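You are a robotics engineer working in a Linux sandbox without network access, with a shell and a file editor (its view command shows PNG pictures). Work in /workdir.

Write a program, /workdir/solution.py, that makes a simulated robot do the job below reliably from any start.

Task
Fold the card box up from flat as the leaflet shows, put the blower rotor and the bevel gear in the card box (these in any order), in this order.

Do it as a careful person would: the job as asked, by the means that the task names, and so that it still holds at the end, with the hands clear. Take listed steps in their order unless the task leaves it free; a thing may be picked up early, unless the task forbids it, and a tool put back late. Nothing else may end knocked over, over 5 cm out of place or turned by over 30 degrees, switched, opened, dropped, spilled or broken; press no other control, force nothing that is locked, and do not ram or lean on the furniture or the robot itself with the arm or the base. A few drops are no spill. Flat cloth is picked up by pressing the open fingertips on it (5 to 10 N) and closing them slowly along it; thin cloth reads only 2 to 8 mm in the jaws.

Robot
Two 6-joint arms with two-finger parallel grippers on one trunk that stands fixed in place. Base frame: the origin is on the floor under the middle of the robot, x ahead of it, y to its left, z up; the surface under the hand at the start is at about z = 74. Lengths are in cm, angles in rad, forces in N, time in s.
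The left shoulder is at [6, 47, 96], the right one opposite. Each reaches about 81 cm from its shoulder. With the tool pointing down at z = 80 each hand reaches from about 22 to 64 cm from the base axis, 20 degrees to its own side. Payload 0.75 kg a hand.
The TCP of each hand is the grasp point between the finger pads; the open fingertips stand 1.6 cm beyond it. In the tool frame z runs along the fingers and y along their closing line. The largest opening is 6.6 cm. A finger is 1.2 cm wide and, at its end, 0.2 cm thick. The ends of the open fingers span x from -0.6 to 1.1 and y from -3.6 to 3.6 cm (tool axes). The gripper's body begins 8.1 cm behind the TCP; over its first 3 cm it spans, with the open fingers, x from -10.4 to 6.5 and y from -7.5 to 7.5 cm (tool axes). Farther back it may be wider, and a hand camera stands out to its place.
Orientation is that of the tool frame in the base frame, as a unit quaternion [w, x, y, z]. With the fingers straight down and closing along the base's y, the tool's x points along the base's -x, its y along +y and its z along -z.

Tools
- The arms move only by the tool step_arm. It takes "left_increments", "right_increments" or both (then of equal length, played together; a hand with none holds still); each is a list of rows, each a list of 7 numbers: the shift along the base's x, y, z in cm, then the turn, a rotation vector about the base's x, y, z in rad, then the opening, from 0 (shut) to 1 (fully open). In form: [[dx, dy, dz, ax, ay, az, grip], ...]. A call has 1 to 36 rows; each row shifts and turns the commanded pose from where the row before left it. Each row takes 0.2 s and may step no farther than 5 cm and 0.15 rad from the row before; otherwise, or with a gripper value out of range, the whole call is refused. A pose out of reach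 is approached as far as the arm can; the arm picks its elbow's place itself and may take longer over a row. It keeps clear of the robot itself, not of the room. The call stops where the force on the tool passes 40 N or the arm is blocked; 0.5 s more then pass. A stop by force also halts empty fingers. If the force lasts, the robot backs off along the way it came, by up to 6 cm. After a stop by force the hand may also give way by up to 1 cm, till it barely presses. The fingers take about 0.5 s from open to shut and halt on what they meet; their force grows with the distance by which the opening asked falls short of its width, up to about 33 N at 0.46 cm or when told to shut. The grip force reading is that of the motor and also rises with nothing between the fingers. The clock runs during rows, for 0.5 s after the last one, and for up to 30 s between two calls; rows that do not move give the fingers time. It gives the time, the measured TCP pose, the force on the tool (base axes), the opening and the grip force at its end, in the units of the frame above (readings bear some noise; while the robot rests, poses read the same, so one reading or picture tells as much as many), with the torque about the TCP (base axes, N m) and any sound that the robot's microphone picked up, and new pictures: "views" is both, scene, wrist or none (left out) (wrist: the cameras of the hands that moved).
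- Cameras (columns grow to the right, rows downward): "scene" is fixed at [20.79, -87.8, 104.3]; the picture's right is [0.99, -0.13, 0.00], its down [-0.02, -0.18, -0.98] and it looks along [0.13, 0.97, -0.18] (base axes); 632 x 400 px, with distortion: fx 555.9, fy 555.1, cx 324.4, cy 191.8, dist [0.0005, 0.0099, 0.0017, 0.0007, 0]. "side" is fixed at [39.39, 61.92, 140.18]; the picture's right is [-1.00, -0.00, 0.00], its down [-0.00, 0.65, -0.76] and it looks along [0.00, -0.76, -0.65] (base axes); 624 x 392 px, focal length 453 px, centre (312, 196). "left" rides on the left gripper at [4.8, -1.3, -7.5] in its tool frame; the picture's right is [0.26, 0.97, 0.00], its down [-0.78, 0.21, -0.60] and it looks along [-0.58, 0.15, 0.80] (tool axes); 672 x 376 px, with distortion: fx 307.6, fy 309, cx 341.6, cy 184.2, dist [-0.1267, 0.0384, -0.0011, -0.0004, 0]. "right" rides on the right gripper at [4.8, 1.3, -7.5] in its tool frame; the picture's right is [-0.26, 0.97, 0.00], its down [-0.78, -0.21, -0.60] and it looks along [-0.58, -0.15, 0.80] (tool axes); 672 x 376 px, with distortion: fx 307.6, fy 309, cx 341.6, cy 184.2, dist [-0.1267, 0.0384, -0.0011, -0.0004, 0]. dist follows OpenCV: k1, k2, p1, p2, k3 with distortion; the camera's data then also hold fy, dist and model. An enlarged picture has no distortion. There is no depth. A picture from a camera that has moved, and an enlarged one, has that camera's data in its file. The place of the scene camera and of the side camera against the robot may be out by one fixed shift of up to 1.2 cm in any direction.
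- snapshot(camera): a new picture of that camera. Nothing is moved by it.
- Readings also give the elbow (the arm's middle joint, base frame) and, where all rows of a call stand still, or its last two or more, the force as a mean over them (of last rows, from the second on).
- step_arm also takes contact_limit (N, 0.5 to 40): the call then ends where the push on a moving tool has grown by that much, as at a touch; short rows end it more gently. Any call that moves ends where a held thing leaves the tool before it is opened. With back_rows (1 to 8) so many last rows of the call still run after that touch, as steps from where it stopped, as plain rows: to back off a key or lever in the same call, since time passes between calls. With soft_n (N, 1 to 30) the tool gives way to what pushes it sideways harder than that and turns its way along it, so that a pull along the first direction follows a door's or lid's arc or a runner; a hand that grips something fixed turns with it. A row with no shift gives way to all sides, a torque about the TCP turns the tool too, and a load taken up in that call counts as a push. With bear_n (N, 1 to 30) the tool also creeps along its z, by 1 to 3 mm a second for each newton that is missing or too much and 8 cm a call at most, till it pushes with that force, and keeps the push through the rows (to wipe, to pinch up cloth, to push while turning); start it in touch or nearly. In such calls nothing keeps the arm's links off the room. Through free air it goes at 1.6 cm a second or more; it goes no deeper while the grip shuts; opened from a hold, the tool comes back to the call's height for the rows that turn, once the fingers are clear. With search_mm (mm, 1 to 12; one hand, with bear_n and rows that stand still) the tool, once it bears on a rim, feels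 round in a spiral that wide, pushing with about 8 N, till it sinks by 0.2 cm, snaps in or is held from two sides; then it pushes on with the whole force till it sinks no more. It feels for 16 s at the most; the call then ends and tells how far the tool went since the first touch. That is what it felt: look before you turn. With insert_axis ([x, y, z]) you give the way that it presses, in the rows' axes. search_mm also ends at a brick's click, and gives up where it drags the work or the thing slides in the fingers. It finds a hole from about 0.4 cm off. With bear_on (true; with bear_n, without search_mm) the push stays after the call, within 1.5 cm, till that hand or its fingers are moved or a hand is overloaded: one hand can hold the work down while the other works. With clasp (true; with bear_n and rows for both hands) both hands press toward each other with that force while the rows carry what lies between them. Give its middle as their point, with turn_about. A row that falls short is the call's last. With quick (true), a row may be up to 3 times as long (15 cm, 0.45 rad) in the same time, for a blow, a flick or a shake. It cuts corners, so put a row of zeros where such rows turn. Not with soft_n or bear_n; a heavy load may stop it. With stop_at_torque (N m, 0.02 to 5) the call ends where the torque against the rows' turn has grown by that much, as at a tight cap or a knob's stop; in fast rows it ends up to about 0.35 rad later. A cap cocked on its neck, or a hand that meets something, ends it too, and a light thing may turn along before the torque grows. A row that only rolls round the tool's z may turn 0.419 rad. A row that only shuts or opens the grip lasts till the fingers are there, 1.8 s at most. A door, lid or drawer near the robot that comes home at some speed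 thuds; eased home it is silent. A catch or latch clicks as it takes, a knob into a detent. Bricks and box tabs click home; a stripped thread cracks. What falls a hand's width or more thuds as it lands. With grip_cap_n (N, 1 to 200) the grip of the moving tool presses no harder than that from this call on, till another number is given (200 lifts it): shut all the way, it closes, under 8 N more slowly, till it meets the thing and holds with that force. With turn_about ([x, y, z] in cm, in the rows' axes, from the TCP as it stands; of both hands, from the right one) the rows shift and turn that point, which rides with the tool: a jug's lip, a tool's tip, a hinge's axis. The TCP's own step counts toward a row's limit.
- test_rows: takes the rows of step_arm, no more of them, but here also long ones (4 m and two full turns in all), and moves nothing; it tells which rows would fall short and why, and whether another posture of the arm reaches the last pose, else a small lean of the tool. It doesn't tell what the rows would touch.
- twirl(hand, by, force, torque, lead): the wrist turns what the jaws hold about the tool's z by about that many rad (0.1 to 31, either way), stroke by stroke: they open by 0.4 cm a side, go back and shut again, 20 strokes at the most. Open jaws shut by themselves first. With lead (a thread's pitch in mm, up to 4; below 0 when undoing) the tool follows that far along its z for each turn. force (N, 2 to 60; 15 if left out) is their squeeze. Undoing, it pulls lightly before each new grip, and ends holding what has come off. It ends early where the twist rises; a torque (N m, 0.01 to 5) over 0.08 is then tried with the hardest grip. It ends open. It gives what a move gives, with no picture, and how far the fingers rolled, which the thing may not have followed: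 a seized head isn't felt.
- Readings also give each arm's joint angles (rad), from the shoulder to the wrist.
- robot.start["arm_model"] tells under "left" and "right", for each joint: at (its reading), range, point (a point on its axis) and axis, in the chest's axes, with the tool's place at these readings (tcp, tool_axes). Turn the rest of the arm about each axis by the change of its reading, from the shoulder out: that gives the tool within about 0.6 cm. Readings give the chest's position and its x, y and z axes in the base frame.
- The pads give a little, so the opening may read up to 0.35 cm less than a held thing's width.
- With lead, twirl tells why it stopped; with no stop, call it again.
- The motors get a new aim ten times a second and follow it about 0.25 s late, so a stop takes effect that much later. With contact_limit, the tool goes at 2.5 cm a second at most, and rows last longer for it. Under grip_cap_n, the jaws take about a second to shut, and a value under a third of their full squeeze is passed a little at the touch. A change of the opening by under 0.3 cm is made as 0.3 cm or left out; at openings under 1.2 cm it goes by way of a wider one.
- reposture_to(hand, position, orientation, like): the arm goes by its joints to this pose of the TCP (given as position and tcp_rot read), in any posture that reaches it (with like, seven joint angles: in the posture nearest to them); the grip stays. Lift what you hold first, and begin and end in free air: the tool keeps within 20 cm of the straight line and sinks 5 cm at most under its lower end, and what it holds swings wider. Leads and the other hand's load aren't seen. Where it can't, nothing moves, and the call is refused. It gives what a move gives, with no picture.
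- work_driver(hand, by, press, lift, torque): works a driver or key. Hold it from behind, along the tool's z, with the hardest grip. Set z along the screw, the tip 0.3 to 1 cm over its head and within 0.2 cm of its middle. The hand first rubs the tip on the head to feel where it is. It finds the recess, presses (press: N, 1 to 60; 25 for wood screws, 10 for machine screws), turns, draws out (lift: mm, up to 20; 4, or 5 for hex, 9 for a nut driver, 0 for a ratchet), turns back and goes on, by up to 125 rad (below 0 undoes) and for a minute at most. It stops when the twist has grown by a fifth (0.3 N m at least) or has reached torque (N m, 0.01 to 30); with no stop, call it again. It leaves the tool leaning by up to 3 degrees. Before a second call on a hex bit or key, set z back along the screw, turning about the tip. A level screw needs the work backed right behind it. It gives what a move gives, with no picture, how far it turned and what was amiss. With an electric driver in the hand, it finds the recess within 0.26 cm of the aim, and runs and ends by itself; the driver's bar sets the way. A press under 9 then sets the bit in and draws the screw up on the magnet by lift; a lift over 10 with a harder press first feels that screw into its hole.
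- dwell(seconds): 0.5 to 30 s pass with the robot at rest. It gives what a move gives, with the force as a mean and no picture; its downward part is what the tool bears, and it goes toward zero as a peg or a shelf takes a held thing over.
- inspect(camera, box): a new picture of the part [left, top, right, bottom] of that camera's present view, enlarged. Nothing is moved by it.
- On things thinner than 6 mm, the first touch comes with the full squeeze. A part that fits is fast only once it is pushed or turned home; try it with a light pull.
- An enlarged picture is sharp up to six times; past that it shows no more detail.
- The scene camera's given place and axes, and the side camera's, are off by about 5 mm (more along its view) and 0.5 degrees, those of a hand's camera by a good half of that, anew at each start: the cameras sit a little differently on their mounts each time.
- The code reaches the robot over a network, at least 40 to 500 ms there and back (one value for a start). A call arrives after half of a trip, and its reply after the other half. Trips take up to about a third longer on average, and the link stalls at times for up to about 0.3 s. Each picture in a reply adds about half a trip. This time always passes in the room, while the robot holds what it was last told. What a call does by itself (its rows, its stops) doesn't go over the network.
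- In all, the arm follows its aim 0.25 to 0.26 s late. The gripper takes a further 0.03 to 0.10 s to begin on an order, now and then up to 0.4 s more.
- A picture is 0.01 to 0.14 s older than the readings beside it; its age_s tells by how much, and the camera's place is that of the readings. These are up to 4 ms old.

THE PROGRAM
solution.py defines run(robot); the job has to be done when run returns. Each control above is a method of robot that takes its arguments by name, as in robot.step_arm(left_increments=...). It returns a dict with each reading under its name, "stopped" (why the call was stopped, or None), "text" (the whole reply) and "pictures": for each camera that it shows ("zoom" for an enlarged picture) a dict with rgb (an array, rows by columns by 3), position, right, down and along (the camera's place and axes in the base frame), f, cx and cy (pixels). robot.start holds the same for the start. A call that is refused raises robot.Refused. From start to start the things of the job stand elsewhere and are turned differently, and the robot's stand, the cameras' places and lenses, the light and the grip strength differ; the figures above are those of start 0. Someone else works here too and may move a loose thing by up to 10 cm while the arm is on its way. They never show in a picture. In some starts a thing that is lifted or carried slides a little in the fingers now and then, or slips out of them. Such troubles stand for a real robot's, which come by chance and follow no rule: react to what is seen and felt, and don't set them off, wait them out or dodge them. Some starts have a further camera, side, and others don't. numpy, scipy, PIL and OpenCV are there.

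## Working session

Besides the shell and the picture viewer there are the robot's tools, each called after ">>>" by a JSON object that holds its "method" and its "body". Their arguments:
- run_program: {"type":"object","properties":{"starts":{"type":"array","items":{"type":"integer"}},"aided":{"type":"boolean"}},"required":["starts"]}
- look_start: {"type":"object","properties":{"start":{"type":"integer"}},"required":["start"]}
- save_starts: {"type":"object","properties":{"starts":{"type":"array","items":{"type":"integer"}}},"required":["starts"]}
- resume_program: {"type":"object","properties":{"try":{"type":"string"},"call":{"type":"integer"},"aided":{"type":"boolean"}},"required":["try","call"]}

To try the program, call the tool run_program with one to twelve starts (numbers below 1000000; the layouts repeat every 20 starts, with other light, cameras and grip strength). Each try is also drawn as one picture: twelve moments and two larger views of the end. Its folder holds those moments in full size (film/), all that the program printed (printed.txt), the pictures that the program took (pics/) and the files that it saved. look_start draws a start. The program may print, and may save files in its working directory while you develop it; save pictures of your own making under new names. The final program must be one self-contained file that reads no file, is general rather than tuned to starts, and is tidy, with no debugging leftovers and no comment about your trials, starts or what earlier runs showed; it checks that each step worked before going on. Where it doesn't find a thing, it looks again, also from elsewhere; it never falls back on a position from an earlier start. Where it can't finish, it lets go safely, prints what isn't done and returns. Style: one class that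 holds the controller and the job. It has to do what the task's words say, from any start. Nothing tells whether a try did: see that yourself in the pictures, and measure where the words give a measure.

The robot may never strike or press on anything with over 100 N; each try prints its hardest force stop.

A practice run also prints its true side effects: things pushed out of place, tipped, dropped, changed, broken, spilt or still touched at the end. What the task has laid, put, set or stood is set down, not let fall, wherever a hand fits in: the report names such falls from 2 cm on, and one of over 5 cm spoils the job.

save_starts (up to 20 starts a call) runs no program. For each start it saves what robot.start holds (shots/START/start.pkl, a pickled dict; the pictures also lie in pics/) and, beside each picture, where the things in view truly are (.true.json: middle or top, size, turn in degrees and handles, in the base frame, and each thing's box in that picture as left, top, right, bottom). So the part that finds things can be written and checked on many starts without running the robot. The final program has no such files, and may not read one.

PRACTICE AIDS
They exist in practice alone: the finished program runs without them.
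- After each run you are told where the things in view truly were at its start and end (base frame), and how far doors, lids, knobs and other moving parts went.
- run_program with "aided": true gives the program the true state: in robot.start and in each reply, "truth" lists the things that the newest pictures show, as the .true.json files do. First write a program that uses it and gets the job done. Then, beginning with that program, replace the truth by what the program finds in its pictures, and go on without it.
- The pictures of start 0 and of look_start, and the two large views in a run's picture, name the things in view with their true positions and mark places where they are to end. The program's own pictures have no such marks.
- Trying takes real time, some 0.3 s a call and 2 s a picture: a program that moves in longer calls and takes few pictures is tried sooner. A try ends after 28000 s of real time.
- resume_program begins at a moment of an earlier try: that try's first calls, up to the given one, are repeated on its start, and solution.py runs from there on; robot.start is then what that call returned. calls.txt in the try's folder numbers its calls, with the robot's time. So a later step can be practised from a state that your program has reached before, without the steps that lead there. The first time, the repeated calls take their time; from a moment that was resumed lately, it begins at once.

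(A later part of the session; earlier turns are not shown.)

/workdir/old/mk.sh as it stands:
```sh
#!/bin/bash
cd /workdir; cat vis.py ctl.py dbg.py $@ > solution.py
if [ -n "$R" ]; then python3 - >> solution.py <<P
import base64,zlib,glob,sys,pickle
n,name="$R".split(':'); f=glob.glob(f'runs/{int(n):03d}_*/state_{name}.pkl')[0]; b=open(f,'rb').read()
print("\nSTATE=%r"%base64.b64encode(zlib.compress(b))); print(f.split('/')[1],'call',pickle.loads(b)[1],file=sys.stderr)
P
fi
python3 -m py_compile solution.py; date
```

```bash
cd /workdir && sed -n 470,940p p3.py; cat mk.sh inj.py
```

```text
        if self.pinching == (hand, side) and self.opening(hand) > 0.08:
            return
        s = own_side(hand)
        spot = np.array([6.85 * side, 3.5 * s, 3.2])
        self.withdraw(other(hand), 22)
        choice = self.first_reachable(hand, [spot, spot + 9 * EZ], [(90 * s, side, lean * s) for lean in range(18, 35, 4)])
        self.travel(hand, self.world(spot + [-2 * side, 0, 9]), self.tool(*choice), 1)
        self.look(hand, (1, 1, 3), {index: 2 for index in map(wall, WALLS) if self.angles[index] > 10})
        axes = self.tool(*choice)
        self.pinching = hand, side
        self.move(**{hand: [(self.world(spot) - 5 * axes[:, 2], axes, 0.6), (self.world(spot),)]})
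        self.move(rebase=False, grip_cap_n=200, **{hand: [(None, None, 0), ()]})
        self.anchor(hand)
        self.show(hand, 'pinched')  #D
        if self.opening(hand) < 0.08:
            raise RuntimeError("the fingers missed the wall")

    def carry(self, hand, goal):
        """Slide and turn the box to this pose, round the tray's corner, by the wall that the hand pinches; then keep it down."""
        if np.linalg.norm((goal - self.box) * [1, 1, 0.3]) > 1.7:
            (point, axes), spot, frame = self.target(hand), self.local(self.pose(hand)[0]), self.frame()
            corner = np.r_[self.box[0], goal[1:]] if goal[1] > self.box[1] else np.r_[goal[0], self.box[1], goal[2]]
            way = [(None, None, None, NO_PUSH)]
            for self.box in corner, np.array(goal, float):
                way.append((np.r_[self.world(spot)[:2], point[2]], self.frame() @ frame.T @ axes))
            self.move(speed=1.5, spin=0.06, rebase=False, **{hand: way})
        self.go(hand, push=-7 * EZ, rebase=False)
        self.show(hand, 'carried')  #D

    def straighten(self, x):
        """Take a partly folded box by its back wall and set it straight in front of the robot, at this x."""
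        self.pinch_wall("left")
        self.carry("left", self.station(x))
        self.view_end(1, 0, {})

    # ---- The long walls ----

    def wall_tool(self, side, points, yaw, lean_x, lean_y):
        return self.first_reachable("left", points, [(yaw - less, lean_x * side, lean_y + more) for more in (0, 10) for less in (0, 10, 20)])

    def open_wall(self, side):
        """Catch a flat wall's edge with a finger's lowest corner and turn it up, so that it springs back to a gap over the table."""
        self.hold((0.5 * side, -13.5), grip=1)
        choice = self.wall_tool(side, [[10.2 * side, -9.3, 1], [6 * side, -9.3, 4], [11 * side, -9.3, 7]], 90 + 13 * side, 7, 8)

        def at(radius, height):
            return self.by_finger([(6.65 + radius) * side, -9.3, height], self.tool(*choice), side * EX)

        self.travel("left", at(WALL_LENGTH - 1, 8), self.tool(*choice), 1, 9)
        self.look("left", (1, 1, 3), {wall(side): 2}, [{}, {wall(side): 22}][:self.tries["open_wall", side]])
        if self.angles[wall(side)] > 12:
            return
        self.angles[wall(side)] = 0
        axes, inward = self.tool(*choice), self.frame() @ [-side, -0.3, 0]  # toward the holding hand, so that the card does not turn
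        self.go("left", at(WALL_LENGTH + 0.45, 3), axes)
        self.settle("left", at(WALL_LENGTH + 0.45, 0.6), axes)
        self.move(rebase=False, left=[(at(WALL_LENGTH + 0.45, 0), axes), (None, None, None, -7 * EZ)])
        floor = (self.pose("left")[0] - at(0, 0))[2]
        self.show('left', 'down %.2f' % floor)  #D
        way = [(at(WALL_LENGTH, floor), None, None, n * inward - d * EZ) for n, d in ((4, 8), (8, 8), (9, 6), (9, 3.5), (9, 1))]
        for a in (2, 5, 9, 14, 20, 26, 32, 38, 44, 50, 56):
            radial, tangent = inward * cos(a) - EZ * sin(a), inward * sin(a) + EZ * cos(a)
            way.append((at(WALL_LENGTH * cos(a), floor + WALL_LENGTH * sin(a)), None, None,
                        9 * min(1, 1.35 - a / 80) * radial + 3 * min(a / 10, 1) * tangent))
        for step in way:
            self.move(rebase=False, left=[step], right=[self.brace(0.65 * step[3])])
            self.miss('left')  #D
        self.move(rebase=False, right=[self.brace()],
                  left=[(at(WALL_LENGTH + 1, WALL_LENGTH * sin(56)), None, None, NO_PUSH), (at(WALL_LENGTH + 1.5, 7),)])
        self.aim["left"] = self.read("left")
        self.look("left", (0.7, 0.7, 3), {wall(side): 8}, [{wall(side): a} for a in (2, 14, 26)])
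        if self.angles[wall(side)] < 10:
            self.angles[wall(side)] = min(self.angles[wall(side)], 2)

    def raise_wall(self, side):
        """Put one finger under a wall's raised edge and carry the wall well past upright, from where it springs back."""
        index, peak = wall(side), 149 - 2 * side
        self.hold((-1.2 * side, -9.2))
        choice = self.wall_tool(side, [[10.5 * side, -2.5, 1], [3 * side, -2.5, 6], [-1.5 * side, -2.5, 2]], 90, 12.5 + 1.5 * side, 12)

        def carrying(a, gap=-0.25):
            if a > 75:
                radius, height = (WALL_LENGTH - 1.35) * cos(a) + 0.15 * sin(a), (WALL_LENGTH - 1.35) * sin(a) - 0.15 * cos(a)
            else:
                below = min(1.35, WALL_LENGTH * sin(a) - 0.15)
                radius, height = WALL_LENGTH * cos(a) - below * 0.25 + gap, WALL_LENGTH * sin(a) - below
            return self.by_finger([(6.65 + radius) * side, -2.5, HALF_CARD + height], self.tool(*choice), side * EX)

        def bend(angles, shares):
            inward, held = self.frame() @ [-side, -0.45, 0], self.pose("right")[0]
            pushes = [share * (WALL_MOMENT / (WALL_LENGTH - 1.35 * (a > 75)) * (EZ * cos(a) + inward * sin(a)) + 3 * max(cos(1.3 * a), 0) * inward)
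                      for a, share in zip(angles, shares)]
            self.move(speed=1.2, rebase=False, left=[(carrying(a), None, None, push) for a, push in zip(angles, pushes)],
                      right=[self.brace(0.7 * push) for push in pushes])
            self.box[:2] += (self.pose("right")[0] - held)[:2]
            self.miss('left')  #D

        self.travel("left", carrying(self.angles[index], 0.8) + 7 * EZ, self.tool(*choice), 1, 7)
        self.look("left", loose={index: 3}, guesses=[{}, {index: 1}][:self.tries["raise_wall", side]])
        start = self.angles[index]
        if not 10 < start < UPRIGHT:
            return
        gap = np.interp(start, (30, 70), (1.0, 1.8))
        self.go("left", carrying(start, gap + 0.8) + 3.2 * EZ, self.tool(*choice))
        self.look("left", (0.5, 0.5, 0.5))
        self.settle("left", carrying(start, gap), self.tool(*choice))
        self.show('left', 'beside')  #D
        for part in np.array_split(np.linspace(start, peak, 18), 6):
            bend(part, np.minimum((part - start) / 20, 1))
        self.keep(14)
        self.miss('left')  #D
        bend(np.linspace(peak, 89, 7), np.linspace(0.8, 0, 7))
        self.move(left=[(carrying(75, 1), None, None, NO_PUSH), (carrying(75, 1) + 4 * EZ,), (self.world([0, 1, 13]),)])
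        ears = [ear(side, end) for end in (-1, 1)]
        self.look("left", (1, 1, 4), {index: 6, **dict.fromkeys(ears, 3)}, [{}, {index: 60}, {index: 85, **dict.fromkeys(ears, -10)}])

    def square_walls(self, end):
        """Set the long walls, which sag outward as their ears are folded, upright again: one hand pinches, the other pushes."""
        hand, holder = hand_at(end), hand_at(-end)
        self.pinch_wall(holder)
        self.carry(holder, self.station())
        self.view_end(end, -1, {wall(side): 4 for side in WALLS})
        axes = self.tool(*self.first_reachable(hand, [[-3, 7 * end, 3], [-6, 7 * end, 9]], [(90 * end, 0, lean * end) for lean in range(18, 40, 3)]))
        start, stop = (self.by_finger([x, 7 * end, 4], axes, -EX) for x in (-9.2, -6.75))
        self.travel(hand, start, axes, 1, 9)
        self.go(hand, stop, push=1.5 * self.frame() @ EX, speed=1, rebase=False)
        self.keep(1)
        self.miss(hand)  #D
        self.move(**{hand: [((start + stop) / 2, None, None, NO_PUSH), (start + 5 * EZ,)]})
        self.angles, self.squared = self.changed({wall(side): 86 for side in WALLS}), True

    # ---- The ears ----

    def pressable(self, end):
        """Whether the hand at the other end can hold the box by pressing on its floor."""
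        return end > 0 and ear(-1, -1) not in self.tucked

    def fold_ear(self, side, end, peak=136):
        """Push an ear round its crease with one fingertip, low down and near its end, so that its wall stays put."""
        hand, index = hand_at(end), ear(side, end)
        if self.pressable(end):
            self.hold((1.2, -9.2))
        else:
            self.pinch_wall(other(hand))
            self.carry(other(hand), self.station((NEAR if side > 0 else FAR) - 1.2))
        self.view_end(end, side, {wall(1): 4, wall(-1): 4, ear(1, end): 5, ear(-1, end): 5})

        def arc(angle):
            reach = np.interp(angle, (0, 70), (5.0, 4.35))  # the way rises a little, or the ear's end digs into the floor
            return self.on_panel(index, [8.2 * side, (10.5 + reach) * end, 0], {index: angle, wall(side): 83 - 2 * side})

        def at(angle, opening, newtons):
            axes = self.tool(choice[0], side * np.interp(angle, (20, 110), (8, -12)), *choice[2:])
            push = newtons * self.frame() @ unit(arc(angle + 1) - arc(angle))
            return self.by_finger(arc(angle), axes, side * EX, opening), axes, opening / OPEN, push

        def ahead(angle):
            return at(angle, np.interp(angle, (-28, 0, 50, 86, 116), (OPEN, 5, 3.3, 3.3, 0)), 2 * (angle > -10))

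        swings = [(lean, (lean - 12) * (side < 0)) for lean in range(12, 41, 4)]
        choice = self.first_reachable(hand, [arc(90), arc(peak) + [0.6, -end, 0]],
                                      [((90 - swing) * end, -12 * side, lean * end, swing * end) for lean, swing in swings])
        top = self.on_panel(index, [12.9 * side, 15.5 * end, 0], {index: min(self.angles[index], -15)})
        axes = ahead(-28)[1]
        beyond, beside = (self.by_finger([top[0] + 1.5 * side, y * end, 1.7], axes, side * EX) for y in (18.3, 15.5))
        self.fold = end, side, {wall(side): 4, index: 8}, [{index: a} for a in (85, 45, -10)]
        self.tucked, self.squared = self.tucked - {index}, False
        self.travel(hand, beyond + 5 * EZ, axes, 1)
        self.move(speed=2, **{hand: [(beyond,), (beside,)]})
        for part in np.array_split(np.linspace(-16, peak, 16), 4):
            self.move(rebase=False, **{hand: [ahead(a) for a in part]})
            self.miss(hand)  #D
        went_round = np.linalg.norm(self.pose(hand)[0] - self.target(hand)[0]) < 2
        self.keep(10)
        self.move(**{hand: [at(a, 1.5 * (a < 70), 0) for a in np.linspace(peak - 15, 65, 5)]})
        if went_round:
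            self.tucked.add(index)
        self.judge()

    # ---- The end walls ----

    def crease_flap(self, end):
        """Lift the box a little by its wall, put a finger under an end flap, raise the flap and bend its top over."""
        hand, holder, choice = hand_at(end), hand_at(-end), (0, 0, 35 * end)
        self.pinch_wall(holder)
        self.carry(holder, self.station())
        held = self.target(holder)[0]

        def at(point):
            return self.by_finger(point + 3 * EX, self.tool(*choice), end * EY), self.tool(*choice), 1

        def carrying(rise, roll):
            slope = max(rise + roll, 55)
            return self.on_flap(end, rise, roll, 23.77) - 2 * np.array([0, end * cos(slope), sin(slope)])

        def bend(states, newtons, shift=0.0):
            way, back, grip = [], [], self.target(holder)[0]
            for k, state in enumerate(states, 1):
                self.box[1] += shift / len(states)
                push = newtons * self.frame() @ unit(carrying(*np.add(state, 1)) - carrying(*state))
                way.append((*at(carrying(*state)), push))
                back.append((grip + shift * k / len(states) * EY, None, None, -7 * EZ - 0.8 * push * [1, 1, 0]))
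            self.move(speed=1.5, rebase=False, **{hand: way, holder: back})
            self.miss(hand)  #D

        self.view_end(*flap_view(end, self.angles[outer(end):][:3]))
        edge = self.on_panel(outer(end) + 2, [0, 23.77 * end, 0], {})
        lift = max(5 - edge[2], 0)
        outside, under = (edge + [0, y * end, lift - 2.8] for y in (1.7, -1.6))
        self.travel(hand, *at(outside + [0, -3 * end, 7]), 10)
        self.look(hand, (0.7, 1, 1))
        self.go(hand, *at(outside + [0, 0.5 * end, 6]))
        self.fold = flap_view(end, CREASED, (18, 3, 0), FLAT)
        self.go(holder, held + lift * EZ, push=NO_PUSH, speed=1.5)
        self.show(holder, 'lifted')  #D
        self.go(hand, *at(outside), speed=2)
        self.go(hand, *at(under), speed=1)
        self.miss(hand)  #D
        steps = np.linspace(0, 1, 9)[1:]
        self.move(rebase=False, **{hand: [(*at(under + t * (carrying(30, 0) - under)), 1.5 * t * EZ) for t in steps],
                                   holder: [(held + lift * (1 - t) * EZ, None, None, -7 * t * EZ) for t in steps]})
        self.miss(hand)  #D
        bend(((38, 4), (48, 8)), 2.5)
        guesses = [(self.box, flap(end, *guess)) for guess in ((50, 8, 7), FLAT)]
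        if self.match(self.hand_view(hand), guesses, (0.7, 0.7, 2), flap(end, 6, 5, 5)).angles[outer(end)] < 25:
            if self.tries["crease_flap", end] % 2 == 0:
                self.tucked -= {ear(side, end) for side in WALLS}  # an ear that stands out keeps the flap down
            raise RuntimeError("the flap has not come up")
        bend(((58, 13), (68, 20)), 2.5, self.station(raised=True)[1] - self.box[1])
        bend(((78, 30), (85, 43), (88, 58), (88, 72)), 2.5)
        self.keep(5)
        bend(((78, 62), (64, 50), (50, 38), (42, 28)), 0)
        self.go(hand, self.world([0, 17 * end, 15]))
        self.judge()

    def roll_flap(self, end):
        """Bring an end flap over the ears and down inside them, and lock its tabs."""
        hand, holder = hand_at(end), hand_at(-end)
        self.pinch_wall(holder, WALLS[self.tries["roll_flap", end] % 2 == 0])  # the ear of a sagging wall keeps the tabs out
        self.carry(holder, self.station())
        self.view_end(*flap_view(end, self.angles[outer(end):][:3]))
        choice = self.first_reachable(hand, [[0, 8 * end, 7], [0, 9 * end, 0]], [(0, 0, lean * end) for lean in (3, 6)])
        self.travel(hand, self.world([0, 13 * end, 14.5]), self.tool(*choice), 1, 15)
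        self.look(hand, (0.7, 1, 1))
        self.fold = flap_view(end, ROLLED, HALF_ROLLED, CREASED)
        if self.angles[outer(end)] < 75:
            self.clicks[end] = 0
            self.turn_in(end, self.tool(*choice))
        else:
            self.go(hand, self.world([0, 10.2 * end, 8]), None, 0.7)
        self.pinch_tabs(end, self.tool(*choice))
        if self.clicks[end] >= 2:
            self.fold = flap_view(end, ROLLED)
        self.judge()
        if self.angles[outer(end)] < 75:
            return
        self.fold = flap_view(end, ROLLED, HALF_ROLLED)
        self.press_top(end)
        if self.clicks[end] or self.tries["roll_flap", end] > 3:
            self.locked.add(end)
            self.angles, self.fold = self.changed({**flap(end, *ROLLED), ear(1, end): 90, ear(-1, end): 90}), None

    def turn_in(self, end, axes):
        """Push a flap's last panel over and down with the inner finger. One that has sprung back is first raised by the outer finger."""
        hand, (rise, *roll) = hand_at(end), self.angles[outer(end):][:3]

        def at(point, opening=OPEN):
            return self.by_finger(point, axes, -end * EY, opening), axes, opening / OPEN

        def face(rise, roll):
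            return self.on_flap(end, rise, roll, 22.0)

        def pushing(rise, roll):
            opening = OPEN if roll < 105 else np.interp(roll, (105, 170), (12.5, 11.3)) - face(rise, roll)[1] * end
            return (*at(face(rise, roll), min(opening, OPEN)), 4 * self.frame() @ unit(face(rise, roll + 1) - face(rise, roll)))

        def backing(y, share=0.0):
            leaning, opening = self.tool(0, 0, (35 - 30 * share) * end), OPEN - 2.5 * share
            return self.by_finger([0, y * end, 3.8], leaning, end * EY, opening), leaning, opening / OPEN

        if sum(roll) < 70:
            edge = self.on_panel(outer(end) + 2, [0, 23.77 * end, HALF_CARD], {})
            outside = np.array([0, (max(edge[1] * end, 14) + 1.8) * end, edge[2] - 1.6])
            self.travel(hand, *at(outside), 14.5)
            parts = [[pushing(*state) for state in states] for states in
                     (((55, 50), (63, 64), (70, 78), (78, 88)), ((83, 96), (86, 104), (87, 114), (87, 124), (87, 134)))]
        else:
            self.travel(hand, *backing(12.8 + 6.3 * cos(rise)), 14.5)
            parts = [[(*backing(11.7), -3 * end * self.frame() @ EY)], [backing(11.7, share) for share in np.linspace(0.2, 1, 5)]]
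        for part in parts + [[pushing(88, roll) for roll in (144, 154, 164)]]:
            self.move(speed=1.0, rebase=False, **{hand: part})
            self.miss(hand)  #D

    def pinch_tabs(self, end, axes):
        """Pinch an end wall low down till it is shut, then drag its inner side down so that the tabs drop into their slots."""
        hand, drags = hand_at(end), 0
        for x in (0, -3, 3, 0, -2, 2):
            self.go(hand, self.world([x, 10.3 * end, 1.4]), axes, 3.6 / OPEN, NO_PUSH, speed=1.5, grip_cap_n=200)
            self.move(rebase=False, **{hand: [(None, None, 0), (), (), ()]})
            self.show(hand, 'shut')  #D
            self.anchor(hand)
            middle = self.pose(hand)[0]
            if self.opening(hand) < 1.25:
                self.move(rebase=False, grip_cap_n=10, **{hand: [(), (None, None, None, -10 * EZ), (middle - 0.4 * EZ,), ()]})
                self.show(hand, 'down')  #D
                self.anchor(hand)
                drags += 1
            self.move(**{hand: [(None, None, None, -2 * EZ), (), (None, None, 3.6 / OPEN), (), (), (middle, None, None, NO_PUSH)]})
            if self.clicks[end] >= 2 or drags == 3:
                break
        self.move(grip_cap_n=200, **{hand: [(None, None, 0.7), (self.world([0, 10.3 * end, 11]),)]})

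    def press_top(self, end):
        """Press firmly on top of an end wall, so that its tabs go right home."""
        hand, top = hand_at(end), np.array([0, 10.35 * end, 6.7])
        axes = self.tool(*self.first_reachable(hand, [top - EZ, top + 4 * EZ], [(yaw * end, 0, lean * end) for yaw in (90, 75, 60) for lean in (4, 8)]))
        self.go(hand, self.world(top + 2.5 * EZ), axes, 0)
        self.settle(hand, self.world(top + 0.8 * EZ), axes)
        self.bear(16, hand)
        self.show(hand, 'top')  #D
        while self.force(hand)[2] < FIRM and self.push[hand][2] > -30:
            self.go(hand, push=self.push[hand] - 4 * EZ, rebase=False)
            self.anchor(hand, EZ)
            self.show(hand, 'top')  #D
        self.move(**{hand: [(None, None, None, NO_PUSH), (self.world(top + 6 * EZ), None, 1)]})

    # ---- The parts ----

    def part_tool(self, name):
        """Tool axes for taking a part and for setting it down; they differ by a turn about the vertical only."""
        spot = [*PLACES[name], 0]
        _, _, lean = self.first_reachable("right", [spot, spot + 10 * EZ], [(-90, 0, -lean) for lean in range(15, 29, 4)])
        place = self.local(self.parts[name]) * [1, 1, 0]
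        swings = (0, 30, 60, 90) if self.parts[name][0] > NEAREST + 3 else (90, 70)
        return self.tool(*self.first_reachable("right", [place, place + 9 * EZ], [(-90, 0, lean, swing) for swing in swings])), lean

    def pick_part(self, name):
        self.withdraw("left", 22)
        axes, self.lean = self.part_tool(name)
        for height, aside in ((13, 4), (7, 1), (7, 1)):
            aim = self.parts[name] + 1.5 * EZ - (height - 1.5) / -axes[2, 2] * axes[:, 2] + aside * axes[:, 0]
            self.travel("right", aim, axes, 1, 0 if np.linalg.norm(self.pose("right")[0] - aim) < 10 else 14)
            score, place = find_part(self.hand_view("right"), name)
            log(' part', name, score, place, self.T.get(name, {}).get('centre')); self.save_view()  #D
            if score < PART_SEEN:
                raise RuntimeError(f"the {name} is not where it was")
            moved, self.parts[name] = np.linalg.norm(place - self.parts[name]), place
            if height < 10 and moved < 1.2 and score > PART_CLEAR:
                break
        self.go("right", place + 4 * EZ, axes, 6.1 / OPEN)
        self.settle("right", place + 3.6 * EZ, axes)
        self.go("right", place + 0.1 * EZ, speed=1.2)
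        touch = self.pose("right")[0]
        self.show('right', 'touch %s' % (touch - place))  #D
        if touch[2] > TABLE + 1.25:
            raise RuntimeError(f"a finger has landed on something beside the {name}")
        self.go("right", np.r_[place[:2], touch[2] + 0.2])
        self.taken = name
        self.move(grip_cap_n=20, right=[(None, None, 0), (), (), (), (), ()])
        self.show('right', 'gripped %s' % (self.pose('right')[0] - place))  #D
        self.foot = self.pose("right")[0][2] - TABLE
        self.go("right", place + 4 * EZ, speed=1.5)
        self.zoom('side', place, 10)  #D
        if not self.carried():
            raise RuntimeError(f"the {name} was not caught")

    def place_part(self, name):
        x, y = PLACES[name]
        self.travel("right", self.world([0, -11, 13]), self.tool(-90, 0, self.lean), None, 12)
        self.look("right", (1, 1, 3))
        axes = self.tool(-90, 0, self.lean)
        self.go("right", self.world([x, y, 10]), axes)
        self.go("right", self.world([x, y, self.foot + 1]), speed=1.5)
        if not self.carried():
            raise RuntimeError(f"the {name} has slipped out")
        self.go("right", self.world([x, y, self.foot - 0.4]), speed=0.5)
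        self.show('right', 'set')  #D
        self.move(grip_cap_n=200, right=[(None, None, (self.opening("right") + 1.1) / OPEN), (), ()])
        self.move(speed=2, right=[(self.world([x, y, 10]),), (self.world([x, y - 2, 13]), None, 1)])
        score, place = find_part(self.hand_view("right"), name)
        log(' part', name, score, place, self.T.get(name, {}).get('centre')); self.save_view()  #D
        if score < PART_SEEN or not self.inside(place):
            raise RuntimeError(f"the {name} is not in the box")
        self.packed.add(name)

    # ---- The whole job ----

    def placing(self, x, slack=1.0):
        """The step that brings the box to this x, if it is not there."""
        off = abs(self.box - self.station(x)) / slack
        if self.angles[wall(1)] < 62:
            return (self.slide_blank,) if (off > [2.5, 2.5, 10]).any() else None
        return (self.straighten, x) if (off > [1.7, 2.5, 9]).any() else None

    def next_step(self):
        """The first step that is not done yet, as a method and its arguments."""
        if self.fold:
            return self.placing(NEAR, 2) or (self.judge,)
        for side in WALLS:
            angle = self.angles[wall(side)]
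            if angle < UPRIGHT and max(self.angles[ear(side, end)] for end in (-1, 1)) < 30:
                return self.placing(NEAR if side > 0 else FAR) or (self.open_wall if angle < 10 else self.raise_wall, side)
        for side, end in EARS:
            if self.angles[ear(side, end)] < 62 or ear(side, end) not in self.tucked:
                return (self.pressable(end) and self.placing(FAR)) or (self.fold_ear, side, end)
        for end in (-1, 1):
            if end not in self.locked:
                flat = self.angles[outer(end):][:3].sum() < 50
                method = self.square_walls if not self.squared else self.crease_flap if flat else self.roll_flap
                return (end > 0 and self.placing(NEAR, 2)) or (method, end)
        for name in PARTS:
            if name not in self.packed:
                return self.placing(NEAR, 2) or (self.place_part if self.carried() == name else self.pick_part, name)
        return None

    def work(self):
        """Do step after step. Returns why the job could not be finished, or None."""
        trouble = "a step would not work"
        while True:
            step = self.next_step() if self.seen else (self.survey,)
            if step is None:
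                return None
            name = step[0].__name__, *step[1:]
            self.tries[name] += 1
            if self.tries[name] > {"survey": 24, "straighten": 10}.get(name[0], 6):
                return trouble
            self.mark(step)  #D
            try:
                step[0](*step[1:])
                self.refusals *= name[0] in ("survey", "straighten", "slide_blank")
            except (RuntimeError, self.robot.Refused) as error:
                self.failed(error)  #D
                trouble, self.seen = str(error), False

    def finish(self, trouble):
        """Set down what is still held, take the hands away and say how far the job got."""
        for attempt in range(3):
            try:
                if self.carried():
                    self.travel("right", self.parts[self.taken] + self.foot * EZ, self.pose("right")[1], None)
                self.taken = None
                self.clear_hands(attempt)
                self.move(**{hand: [(np.array([30, 26 * own_side(hand), TABLE + 24]), DOWN, 1)] for hand in HANDS})
                break
            except (RuntimeError, self.robot.Refused):
                continue
        left = ["the box is not fully folded"] * (len(self.locked) < 2)
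        left += [f"the {name} is not in the box" for name in PARTS if name not in self.packed]
        print(f"Not done: {'; '.join(left)} ({trouble})." if left else "The box is folded and both parts are in it.")


def run(robot):
    job = BoxJob(robot)
    job.finish(job.work())
#!/bin/bash
# [R=run:start:step] [OPT="dict(...)"] mk.sh [extra files]
cd /workdir; cat p1.py p2.py p3.py dbg.py $@ > solution.py
[ -n "$OPT" ] && echo "OPT=$OPT" >> solution.py
if [ -n "$R" ]; then python3 - >> solution.py <<P
import base64,zlib,glob,sys,pickle
n,st,name="$R".split(':'); f=f'runs/{int(n):03d}_start{st}/state_{name}.pkl'; b=open(f,'rb').read()
print("\nSTATE=%r"%base64.b64encode(zlib.compress(b))); print(f.split('/')[1],'call',pickle.loads(b)[1],file=sys.stderr)
P
fi
python3 -m py_compile solution.py; python3 -m pyflakes solution.py 2>/dev/null; date

class Job(Job):
    def rng(s,tag):
        return np.random.default_rng(int(abs(s.robot.start['left_position'][0]*977+s.robot.start['right_position'][1]*313)*100)+len(tag))
    def pick_part(s,name):
        if s.tries['pick_part',name]==1:
            r=s.rng(name); a=r.uniform(0,360); d=r.uniform(5,10)*np.array([cos(a),sin(a),0]); p=s.parts[name]+d
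            p[0]=np.clip(p[0],22,48); s.parts[name]=p; log(' INJ shift',d)
        BoxJob.pick_part(s,name)
    def place_part(s,name):
        if s.tries['place_part',name]==1:
            r=s.rng(name+'x'); f=r.uniform(0,1.3); a=s.pose('right')[0]; b=s.world([0,-11,13]); p=a+(b-a)*f; p[2]=TABLE+(12 if f>0.15 else 7)
            log(' INJ drop',f,s.local(p))
            s.travel("right", p, s.pose('right')[1], None, p[2]-TABLE)
            s.move(right=[(None,None,0.85),(),(None,None,0),()])
            s.zoom('side',s.world([0,-14,3]),25)
            log(' INJ now',s.T.get(name))
            raise RuntimeError('a move was stopped')
        BoxJob.place_part(s,name)
```

```bash
cd /workdir && cp p2.py p2_095.bak && cp p3.py p3_095.bak && cat ed.py && cat dbg.py && cat steps.sh sum.sh last.sh
```

```text
class Ed:
    def __init__(s,f): s.f=f; s.s=open(f).read()
    def __enter__(s): return s
    def __exit__(s,e,*a):
        if not e: open(s.f,'w').write(s.s)
    def rep(s,a,b,n=1):
        assert s.s.count(a)==n,(s.s.count(a),a); s.s=s.s.replace(a,b)
    def span(s,a,b,new):
        i=s.s.index(a); j=s.s.index(b,i); s.s=s.s[:i]+new+s.s[j:]


import pickle, traceback
np.set_printoptions(precision=2,suppress=True,linewidth=200,legacy='1.25')
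_log=open('log.txt','w')
def log(*a):
    _log.write(' '.join(('%.2f'%b if isinstance(b,float) else str(b)) for b in a)+'\n'); _log.flush()
NAMES=['card box','front wall','back wall','right front ear','left front ear','right back ear','left back ear','right outer wall','right wall top','right inner wall','left outer wall','left wall top','left inner wall']
SHORT='b F B rf lf rb lb Ro Rt Ri Lo Lt Li'.split()
def angs(a): return ' '.join(f'{n}{v:.0f}' for n,v in zip(SHORT,a) if abs(v)>=.5)
def overlay(view,box,angles):
    im=np.clip(255*(np.maximum(view.rgb[:,:,::-1],0)/255.)**.7,0,255).astype(np.uint8).copy()
    pl=place_panels(box,angles); P=np.einsum("nij,nj->ni",pl[0][RIM_PANEL],RIM_POINT)+pl[1][RIM_PANEL]
    for p in project(view,P[::2]):
        if abs(p).max()<2000: cv2.circle(im,tuple(np.int32(p*8)),5,(0,0,255),-1,cv2.LINE_AA,3)
    panel,points,normal,err=match_edges(view,pl,3)
    for p,e in zip(project(view,points),err): cv2.circle(im,tuple(np.int32(p*8)),9,(0,200,0) if abs(e)<1.5 else (0,255,255),-1,cv2.LINE_AA,3)
    return im
def pack(v): return dict(K=v.K,eye=v.eye,axes=v.axes,pivot=v.pivot,rgb=np.clip(v.rgb,0,255).round().astype(np.uint8),valid=v.valid)
class Stop(Exception): pass
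class Job(BoxJob):
    until=None; maxfail=4; maxrep=3; tmax=1100
    def __init__(s,robot):
        s.T={}; s.n=0; s.k=0; s.heard(robot.start); BoxJob.__init__(s,robot)
    def heard(s,r):
        for t in r.get('truth') or []: s.T[t['name'].replace('card box ','')]=t
        odd=[l for l in r['text'].split('\n') if l and not l.startswith(('taken','time_s','left_','right_','chest','left joints','right joints')) and 'it has an f' not in l and l!=getattr(s,'_st',0)]
        for l in odd:
            if l.startswith('stops so far'): s._st=l
        if odd and r is not getattr(getattr(s,'robot',None),'start',r): log('  #',odd)
    def tbox(s): b=s.T['card box']; return np.array([*b['centre'][:2],b['yaw']+90])
    def tang(s): return np.array([0]+[s.T[n]['now'] if n in s.T else np.nan for n in NAMES[1:]])
    def ang(s): return angs(s.tang())+f" box{s.tbox()} t{s.T['card box']['tilt']}" if 'card box' in s.T else ''
    def show(s,h,tag=''):
        p,R=s.pose(h); z=s.frame().T@R[:,2]
        log('',tag,f"t{s.reading['time_s']:.0f}",h[0],s.local(p).round(1),'F',(s.frame().T@s.force(h)).round(),'op %.1f/%.0f'%(s.opening(h),s.reading[h+'_grasp_force']),'|',s.ang())
    def tl(s,h):
        b=s.tbox() if 'card box' in s.T else s.box
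        return (turn(EZ,b[2]).T@(s.pose(h)[0]-[b[0],b[1],TABLE])).round(1)
    def miss(s,h):
        o=other(h); f=lambda v,n=1:'['+' '.join('%.*f'%(n,x) for x in v)+']'
        log('   m'+f(s.frame().T@(s.pose(h)[0]-s.target(h)[0])),f(s.frame().T@s.force(h),0),f(s.tl(h)),'H'+f(s.frame().T@(s.pose(o)[0]-s.target(o)[0])),f(s.frame().T@s.force(o),0),f(s.tl(o)),s.ang())
    def hand_view(s,h):
        s._v=BoxJob.hand_view(s,h); return s._v
    def save_view(s):
        s.n+=1; pickle.dump(dict(views=[pack(s._v)],T=s.T),open(f'look{s.n:03d}.pkl','wb')); cv2.imwrite(f'fit{s.n:03d}.jpg',overlay(s._v,s.box,s.angles))
    def matched(s,view,box_sd,angle_sd,guesses,fits):
        s.n+=1; T='card box' in s.T; h=view.hand; fit=min(fits,key=lambda f:f.cost)
        pickle.dump(dict(views=[pack(view)],hand=h,angles=s.angles,guesses=guesses,box_sd=box_sd,angle_sd=angle_sd,doubt=s.doubt[h],truth=(s.tbox(),s.tang()) if T else None),open(f'look{s.n:03d}.pkl','wb'))
        w=np.degrees(rotvec(fit.view.twist)).round(1)
        log(f' look{s.n}',h[0],' '.join('%.0f+%.0f/%d'%(1000*f.wrong,1000*(f.cost-f.wrong)+f.edges/2,f.edges) for f in sorted(fits,key=lambda f:f.cost)[:3]),'box',(fit.box-(s.tbox() if T else 0)).round(1),'dz %.2f'%fit.view.offset[2],'w',w,angs(fit.angles))
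        cv2.imwrite(f'fit{s.n:03d}.jpg',overlay(fit.view,fit.box,fit.angles))
    def trail(s,rows):
        s._tr=(getattr(s,'_tr',[])+['    ~'+' '.join(f"{k[0]} n{len(v)} d{np.sum(v,0)[:3].round(1)} max{np.abs(np.array(v)[:,:3]).max():.1f} F{s.force(k[:-11]).round()} push{s.push[k[:-11]].round()} at{s.local(s.pose(k[:-11])[0]).round(1)}" for k,v in rows.items())])[-5:]
    def failed(s,e):
        if 'stopped' in str(e): log('\n'.join(s._tr))
        log('FAILED',repr(e),[f.name+':%d'%f.lineno for f in traceback.extract_tb(e.__traceback__)][1:],s.ang()); s.zoom('side',s.world([0,0,3]),28)
        s.nf=getattr(s,'nf',0)+1
        if s.nf>=s.maxfail: raise Stop()
    def zoom(s,cam,p,r=12):
        if cam not in s.robot.start['pictures']: cam='scene'
        c=s.robot.start['pictures'][cam]
        d=np.array(p)-c['position']; z=d@c['along']; u=c['cx']+c['f']*(d@c['right'])/z; v=c['cy']+c['f']*(d@c['down'])/z
        H,W=c['rgb'].shape[:2]; h=min(c['f']*r/z,H/2-1); w=h*W/H; u=np.clip(u,w,W-w); v=np.clip(v,h,H-h)
        q=s.robot.inspect(camera=cam,box=[int(u-w),int(v-h),int(u+w),int(v+h)]); s.heard(q); s.n+=1
        cv2.imwrite(f'fit{s.n:03d}.jpg',np.clip(255*(q['pictures']['zoom']['rgb'][:,:,::-1]/255.)**.7,0,255).astype(np.uint8)); log(' pic',s.n)
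    def mark(s,step):
        s.k+=1; name=step[0].__name__+' '+' '.join(map(str,step[1:]))
        d={k:v for k,v in s.__dict__.items() if k not in('robot','_v','until','maxfail','maxrep','tmax','nf','rep')}; d['reading']={k:v for k,v in s.reading.items() if k!='pictures'}; d['k']=s.k-1
        pickle.dump((d,s.robot.calls,{k:v for k,v in s.robot.start.items() if k!='pictures'},{c:{k:(v if k!='rgb' else np.zeros(v.shape[:2]+(0,))) for k,v in p.items()} for c,p in s.robot.start['pictures'].items()}),open(f'state_{s.k}.pkl','wb'))
        log(f'STEP {s.k}',name,'call',s.robot.calls,'t%.0f'%s.reading['time_s'],'|',s.ang())
        s.rep=getattr(s,'rep',[])+[name]
        if s.until and name.startswith(s.until) or s.reading['time_s']>s.tmax or (s.rep.count(name)>s.maxrep and name!='survey '): raise Stop()
class Counted:
    def __init__(s,robot): s.r=robot; s.calls=0; s.start=robot.start; s.Refused=robot.Refused
    def __getattr__(s,n):
        def f(**k): s.calls+=1; return getattr(s.r,n)(**k)
        return f
def begin(robot):
    if 'STATE' not in globals(): return Job(robot)
    import base64,zlib
    d,robot.calls,start,pics=pickle.loads(zlib.decompress(base64.b64decode(STATE))); robot.start=dict(start,pictures=pics)
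    x=Job.__new__(Job); x.__dict__.update(d); x.robot=robot; return x
def run_(x):
    t=x.work(); x.finish(t); log('END',t,x.ang(),[x.T.get(n,{}).get('centre') for n in PARTS])
def run(robot):
    try:
        x=begin(Counted(robot)); x.__dict__.update(globals().get('OPT',{})); run_(x)
    except Stop: log('stop')
    except Exception: log(traceback.format_exc()[-900:])
#!/bin/bash
# steps.sh run : step list and troubles of each start
cd /workdir
for d in runs/$(printf %03d $1)_start${2:-*}; do echo "== $d"; grep ^STEP $d/log.txt | awk '{printf "%s%s ",$3,($4=="call"?"":$4 ($5=="call"?"":$5))}' | sed 's/open_wall/ow/g; s/raise_wall/rw/g; s/fold_ear/ear/g; s/crease_flap/cf/g; s/roll_flap/rf/g; s/square_walls/sq/g; s/straighten/st/g; s/slide_blank/slide/g; s/pick_part/pick/g; s/place_part/place/g; s/blower//g; s/bevel//g'; echo; grep -E "FAILED|^stop|Error|  #" $d/log.txt | grep -v "heard: a click\|^  # \['heard" | cut -c1-${W:-230}; done
#!/bin/bash
# sum.sh run [pattern]: short account of each start of a run
cd /workdir; date
for d in runs/$(printf %03d $1)_start*; do echo "== $d"; grep -E "${2:-^STEP|FAILED|^END|Error|^stop|  #|Traceback}" $d/log.txt | cut -c1-${W:-170}; done
#!/bin/bash
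# last.sh [cols] [scale] [picture numbers...]
cd /workdir; date; d=${D:-$(ls -d runs/* | tail -1)}; echo $d; cat $d/log.txt | cut -c1-220 | tail -${N:-90}
python3 - $d $@ <<'P'
import sys,glob,cv2,numpy as np
from draw import sheet
d=sys.argv[1]; n=int(sys.argv[2]) if len(sys.argv)>2 else 2; sc=float(sys.argv[3]) if len(sys.argv)>3 else 1
fs=sorted(glob.glob(d+'/fit*.jpg'))
if len(sys.argv)>4: fs=[f for f in fs if int(f[-7:-4]) in map(int,sys.argv[4:])]
ims=[cv2.putText(cv2.imread(f),f[-7:-4],(3,20),0,.7,(255,255,0),2) for f in fs[-12:]]
sheet(ims or [np.zeros((9,9,3),np.uint8)],n,scale=sc)
P
```

```bash
cd /workdir && ls runs | tail -20 && head -40 runs/095_start60/log.txt | cut -c1-250; cat t35.py | head -60
```

```text
093_start41
093_start42
093_start43
093_start44
093_start45
093_start48
093_start49
093_start50
093_start51
093_start52
093_start53
094_start41
095_start54
095_start55
095_start56
095_start59
095_start60
095_start61
095_start62
095_start63
STEP 1 survey  call 0 t0 |  box[35.4  0.5 36. ] t0
  # ['stops so far: 1', 'stopped in row 9 (left hand): the arm was blocked; the commanded pose is now the measured one']
    ~l n9 d[-6.4 24.9 -1.5] max2.8 F[ 2. -1.  1.] push[0. 0. 0.] at[40.5  8.4 26.5] r n9 d[-5.2 16.4 -3.8] max2.1 F[3. 4. 1.] push[0. 0. 0.] at[28.1 -7.9 26.1]
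FAILED RuntimeError('a move was stopped') ['survey:775', 'views_from:766', 'move:651']  box[35.4  0.5 36. ] t0
 pic 1
STEP 2 survey  call 2 t3 |  box[35.4  0.5 36. ] t0
  # ['left hand out of reach, approached as far as the arm can: row 1 (row 1: joint 3, 5 at its end (1 is at the shoulder); short by 1.9 cm and 0.035 rad)']
FAILED RuntimeError('a pose was out of reach') ['survey:775', 'views_from:766', 'move:656']  box[35.4  0.5 36. ] t0
 pic 2
STEP 3 survey  call 4 t4 |  box[35.4  0.5 36. ] t0
  # ['left hand out of reach, approached as far as the arm can: row 1 (row 1: joint 3, 5 at its end (1 is at the shoulder); short by 2.8 cm and 0.017 rad)']
FAILED RuntimeError('a pose was out of reach') ['survey:775', 'views_from:766', 'move:656']  box[35.4  0.5 36. ] t0
 pic 3
STEP 4 survey  call 6 t5 |  box[35.4  0.5 36. ] t0
  # ['left hand out of reach, approached as far as the arm can: row 1 (row 1: joint 3, 5 at its end (1 is at the shoulder); short by 2.8 cm and 0.0 rad)']
FAILED RuntimeError('a pose was out of reach') ['survey:775', 'views_from:766', 'move:656']  box[35.4  0.5 36. ] t0
 pic 4
STEP 5 survey  call 8 t6 |  box[35.4  0.5 36. ] t0
  # ['left hand out of reach, approached as far as the arm can: row 1 (row 1: joint 3, 5 at its end (1 is at the shoulder); short by 2.4 cm and 0.017 rad)']
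FAILED RuntimeError('a pose was out of reach') ['survey:775', 'views_from:766', 'move:656']  box[35.4  0.5 36. ] t0
 pic 5
STEP 6 survey  call 10 t7 |  box[35.4  0.5 36. ] t0
  # ['left hand out of reach, approached as far as the arm can: row 1 (row 1: joint 3, 5 at its end (1 is at the shoulder); short by 2.9 cm and 0.017 rad)']
FAILED RuntimeError('a pose was out of reach') ['survey:775', 'views_from:766', 'move:656']  box[35.4  0.5 36. ] t0
 pic 6
STEP 7 survey  call 12 t8 |  box[35.4  0.5 36. ] t0
  # ['left hand out of reach, approached as far as the arm can: row 1 (row 1: joint 3, 5 at its end (1 is at the shoulder); short by 2.8 cm and 0.0 rad)']
FAILED RuntimeError('a pose was out of reach') ['survey:775', 'views_from:766', 'move:656']  box[35.4  0.5 36. ] t0
 pic 7
STEP 8 survey  call 14 t9 |  box[35.4  0.5 36. ] t0
  # ['left hand out of reach, approached as far as the arm can: row 1 (row 1: joint 3, 5 at its end (1 is at the shoulder); short by 3.1 cm and 0.035 rad)']
FAILED RuntimeError('a pose was out of reach') ['survey:775', 'views_from:766', 'move:656']  box[35.4  0.5 36. ] t0
 pic 8
STEP 9 survey  call 16 t10 |  box[35.4  0.5 36. ] t0
  # ['left hand out of reach, approached as far as the arm can: row 1 (row 1: joint 3, 5 at its end (1 is at the shoulder); short by 2.8 cm and 0.017 rad)']
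FAILED RuntimeError('a pose was out of reach') ['survey:775', 'views_from:766', 'move:656']  box[35.4  0.5 36. ] t0
 pic 9
STEP 10 survey  call 18 t10 |  box[35.4  0.5 36. ] t0
  # ['left hand out of reach, approached as far as the arm can: row 1 (row 1: joint 3, 5 at its end (1 is at the shoulder); short by 2.8 cm and 0.0 rad)']
FAILED RuntimeError('a pose was out of reach') ['survey:775', 'views_from:766', 'move:656']  box[35.4  0.5 36. ] t0
from t32 import *
import collections
def search2(views, angles, inset=0.8, floor=True, xmin=14, w=1.5, keep=2):
    rotations, shifts = place_panels((0, 0, 0), angles)
    points = np.einsum("nij,nj->ni", rotations[RIM_PANEL], RIM_POINT) + shifts[RIM_PANEL]
    middles = np.array([r @ panel[3].mean(0) + t for r, t, panel in zip(rotations, shifts, PANELS)])
    points = (points + 0.8 * unit(middles[RIM_PANEL] - points))[::7]
    points = points - inset * np.sign(points * [1, 1, 0]) * (points[:, 2:] > TABLE + 0.6)
    grid = np.array([(x, y, 0) for x in range(xmin, 56) for y in range(-18, 42)])
    worths = [(view.card - w * view.bare) * view.valid for view in views]
    found = []
    for heading in range(-72, 73, 4):
        score = np.zeros(len(grid))
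        for view, worth in zip(views, worths):
            pixels = project(view, grid[:, None] + points @ turn(EZ, heading).T)
            u, v = np.clip(pixels, 0, np.array(worth.shape[::-1]) - 1).astype(int).T
            score += worth[v, u].sum(0)
        found.append((score.max(), *grid[score.argmax(), :2], heading))
    poses = []
    for _, *pose in sorted(found, reverse=True):
        if all(abs(pose[2] - better[2]) > 14 for better in poses):
            poses.append(pose)
    return poses[:keep]
if __name__=='__main__':
  C=[c for c in cases() if c[2][0]['angles'][2]>40]
  C=[c for i,c in enumerate(C) if c[2][0]['angles'][10]>60 or i%2==0]
  opts=[dict(inset=0),dict(inset=0.8),dict(inset=1.3),dict(inset=1.3,xmin=20)]
  res=collections.defaultdict(lambda:np.zeros((len(opts),3),int))
  for d,ns,ds in C:
    views=[unpack(q['views'][0]) for q in ds]; tb=ds[0]['truth'][0]; a=ds[0]['angles']; key=int(a[7]>60)+int(a[10]>60)
    for k,o in enumerate(opts):
        P=search2(views,a,**o); ok=[np.linalg.norm(np.array(p[:2])-tb[:2])<4 and abs(p[2]-tb[2])<15 for p in P]
        res[key][k]+=[ok[0],any(ok),1]
  for k in sorted(res): print(k,res[k].tolist())
```

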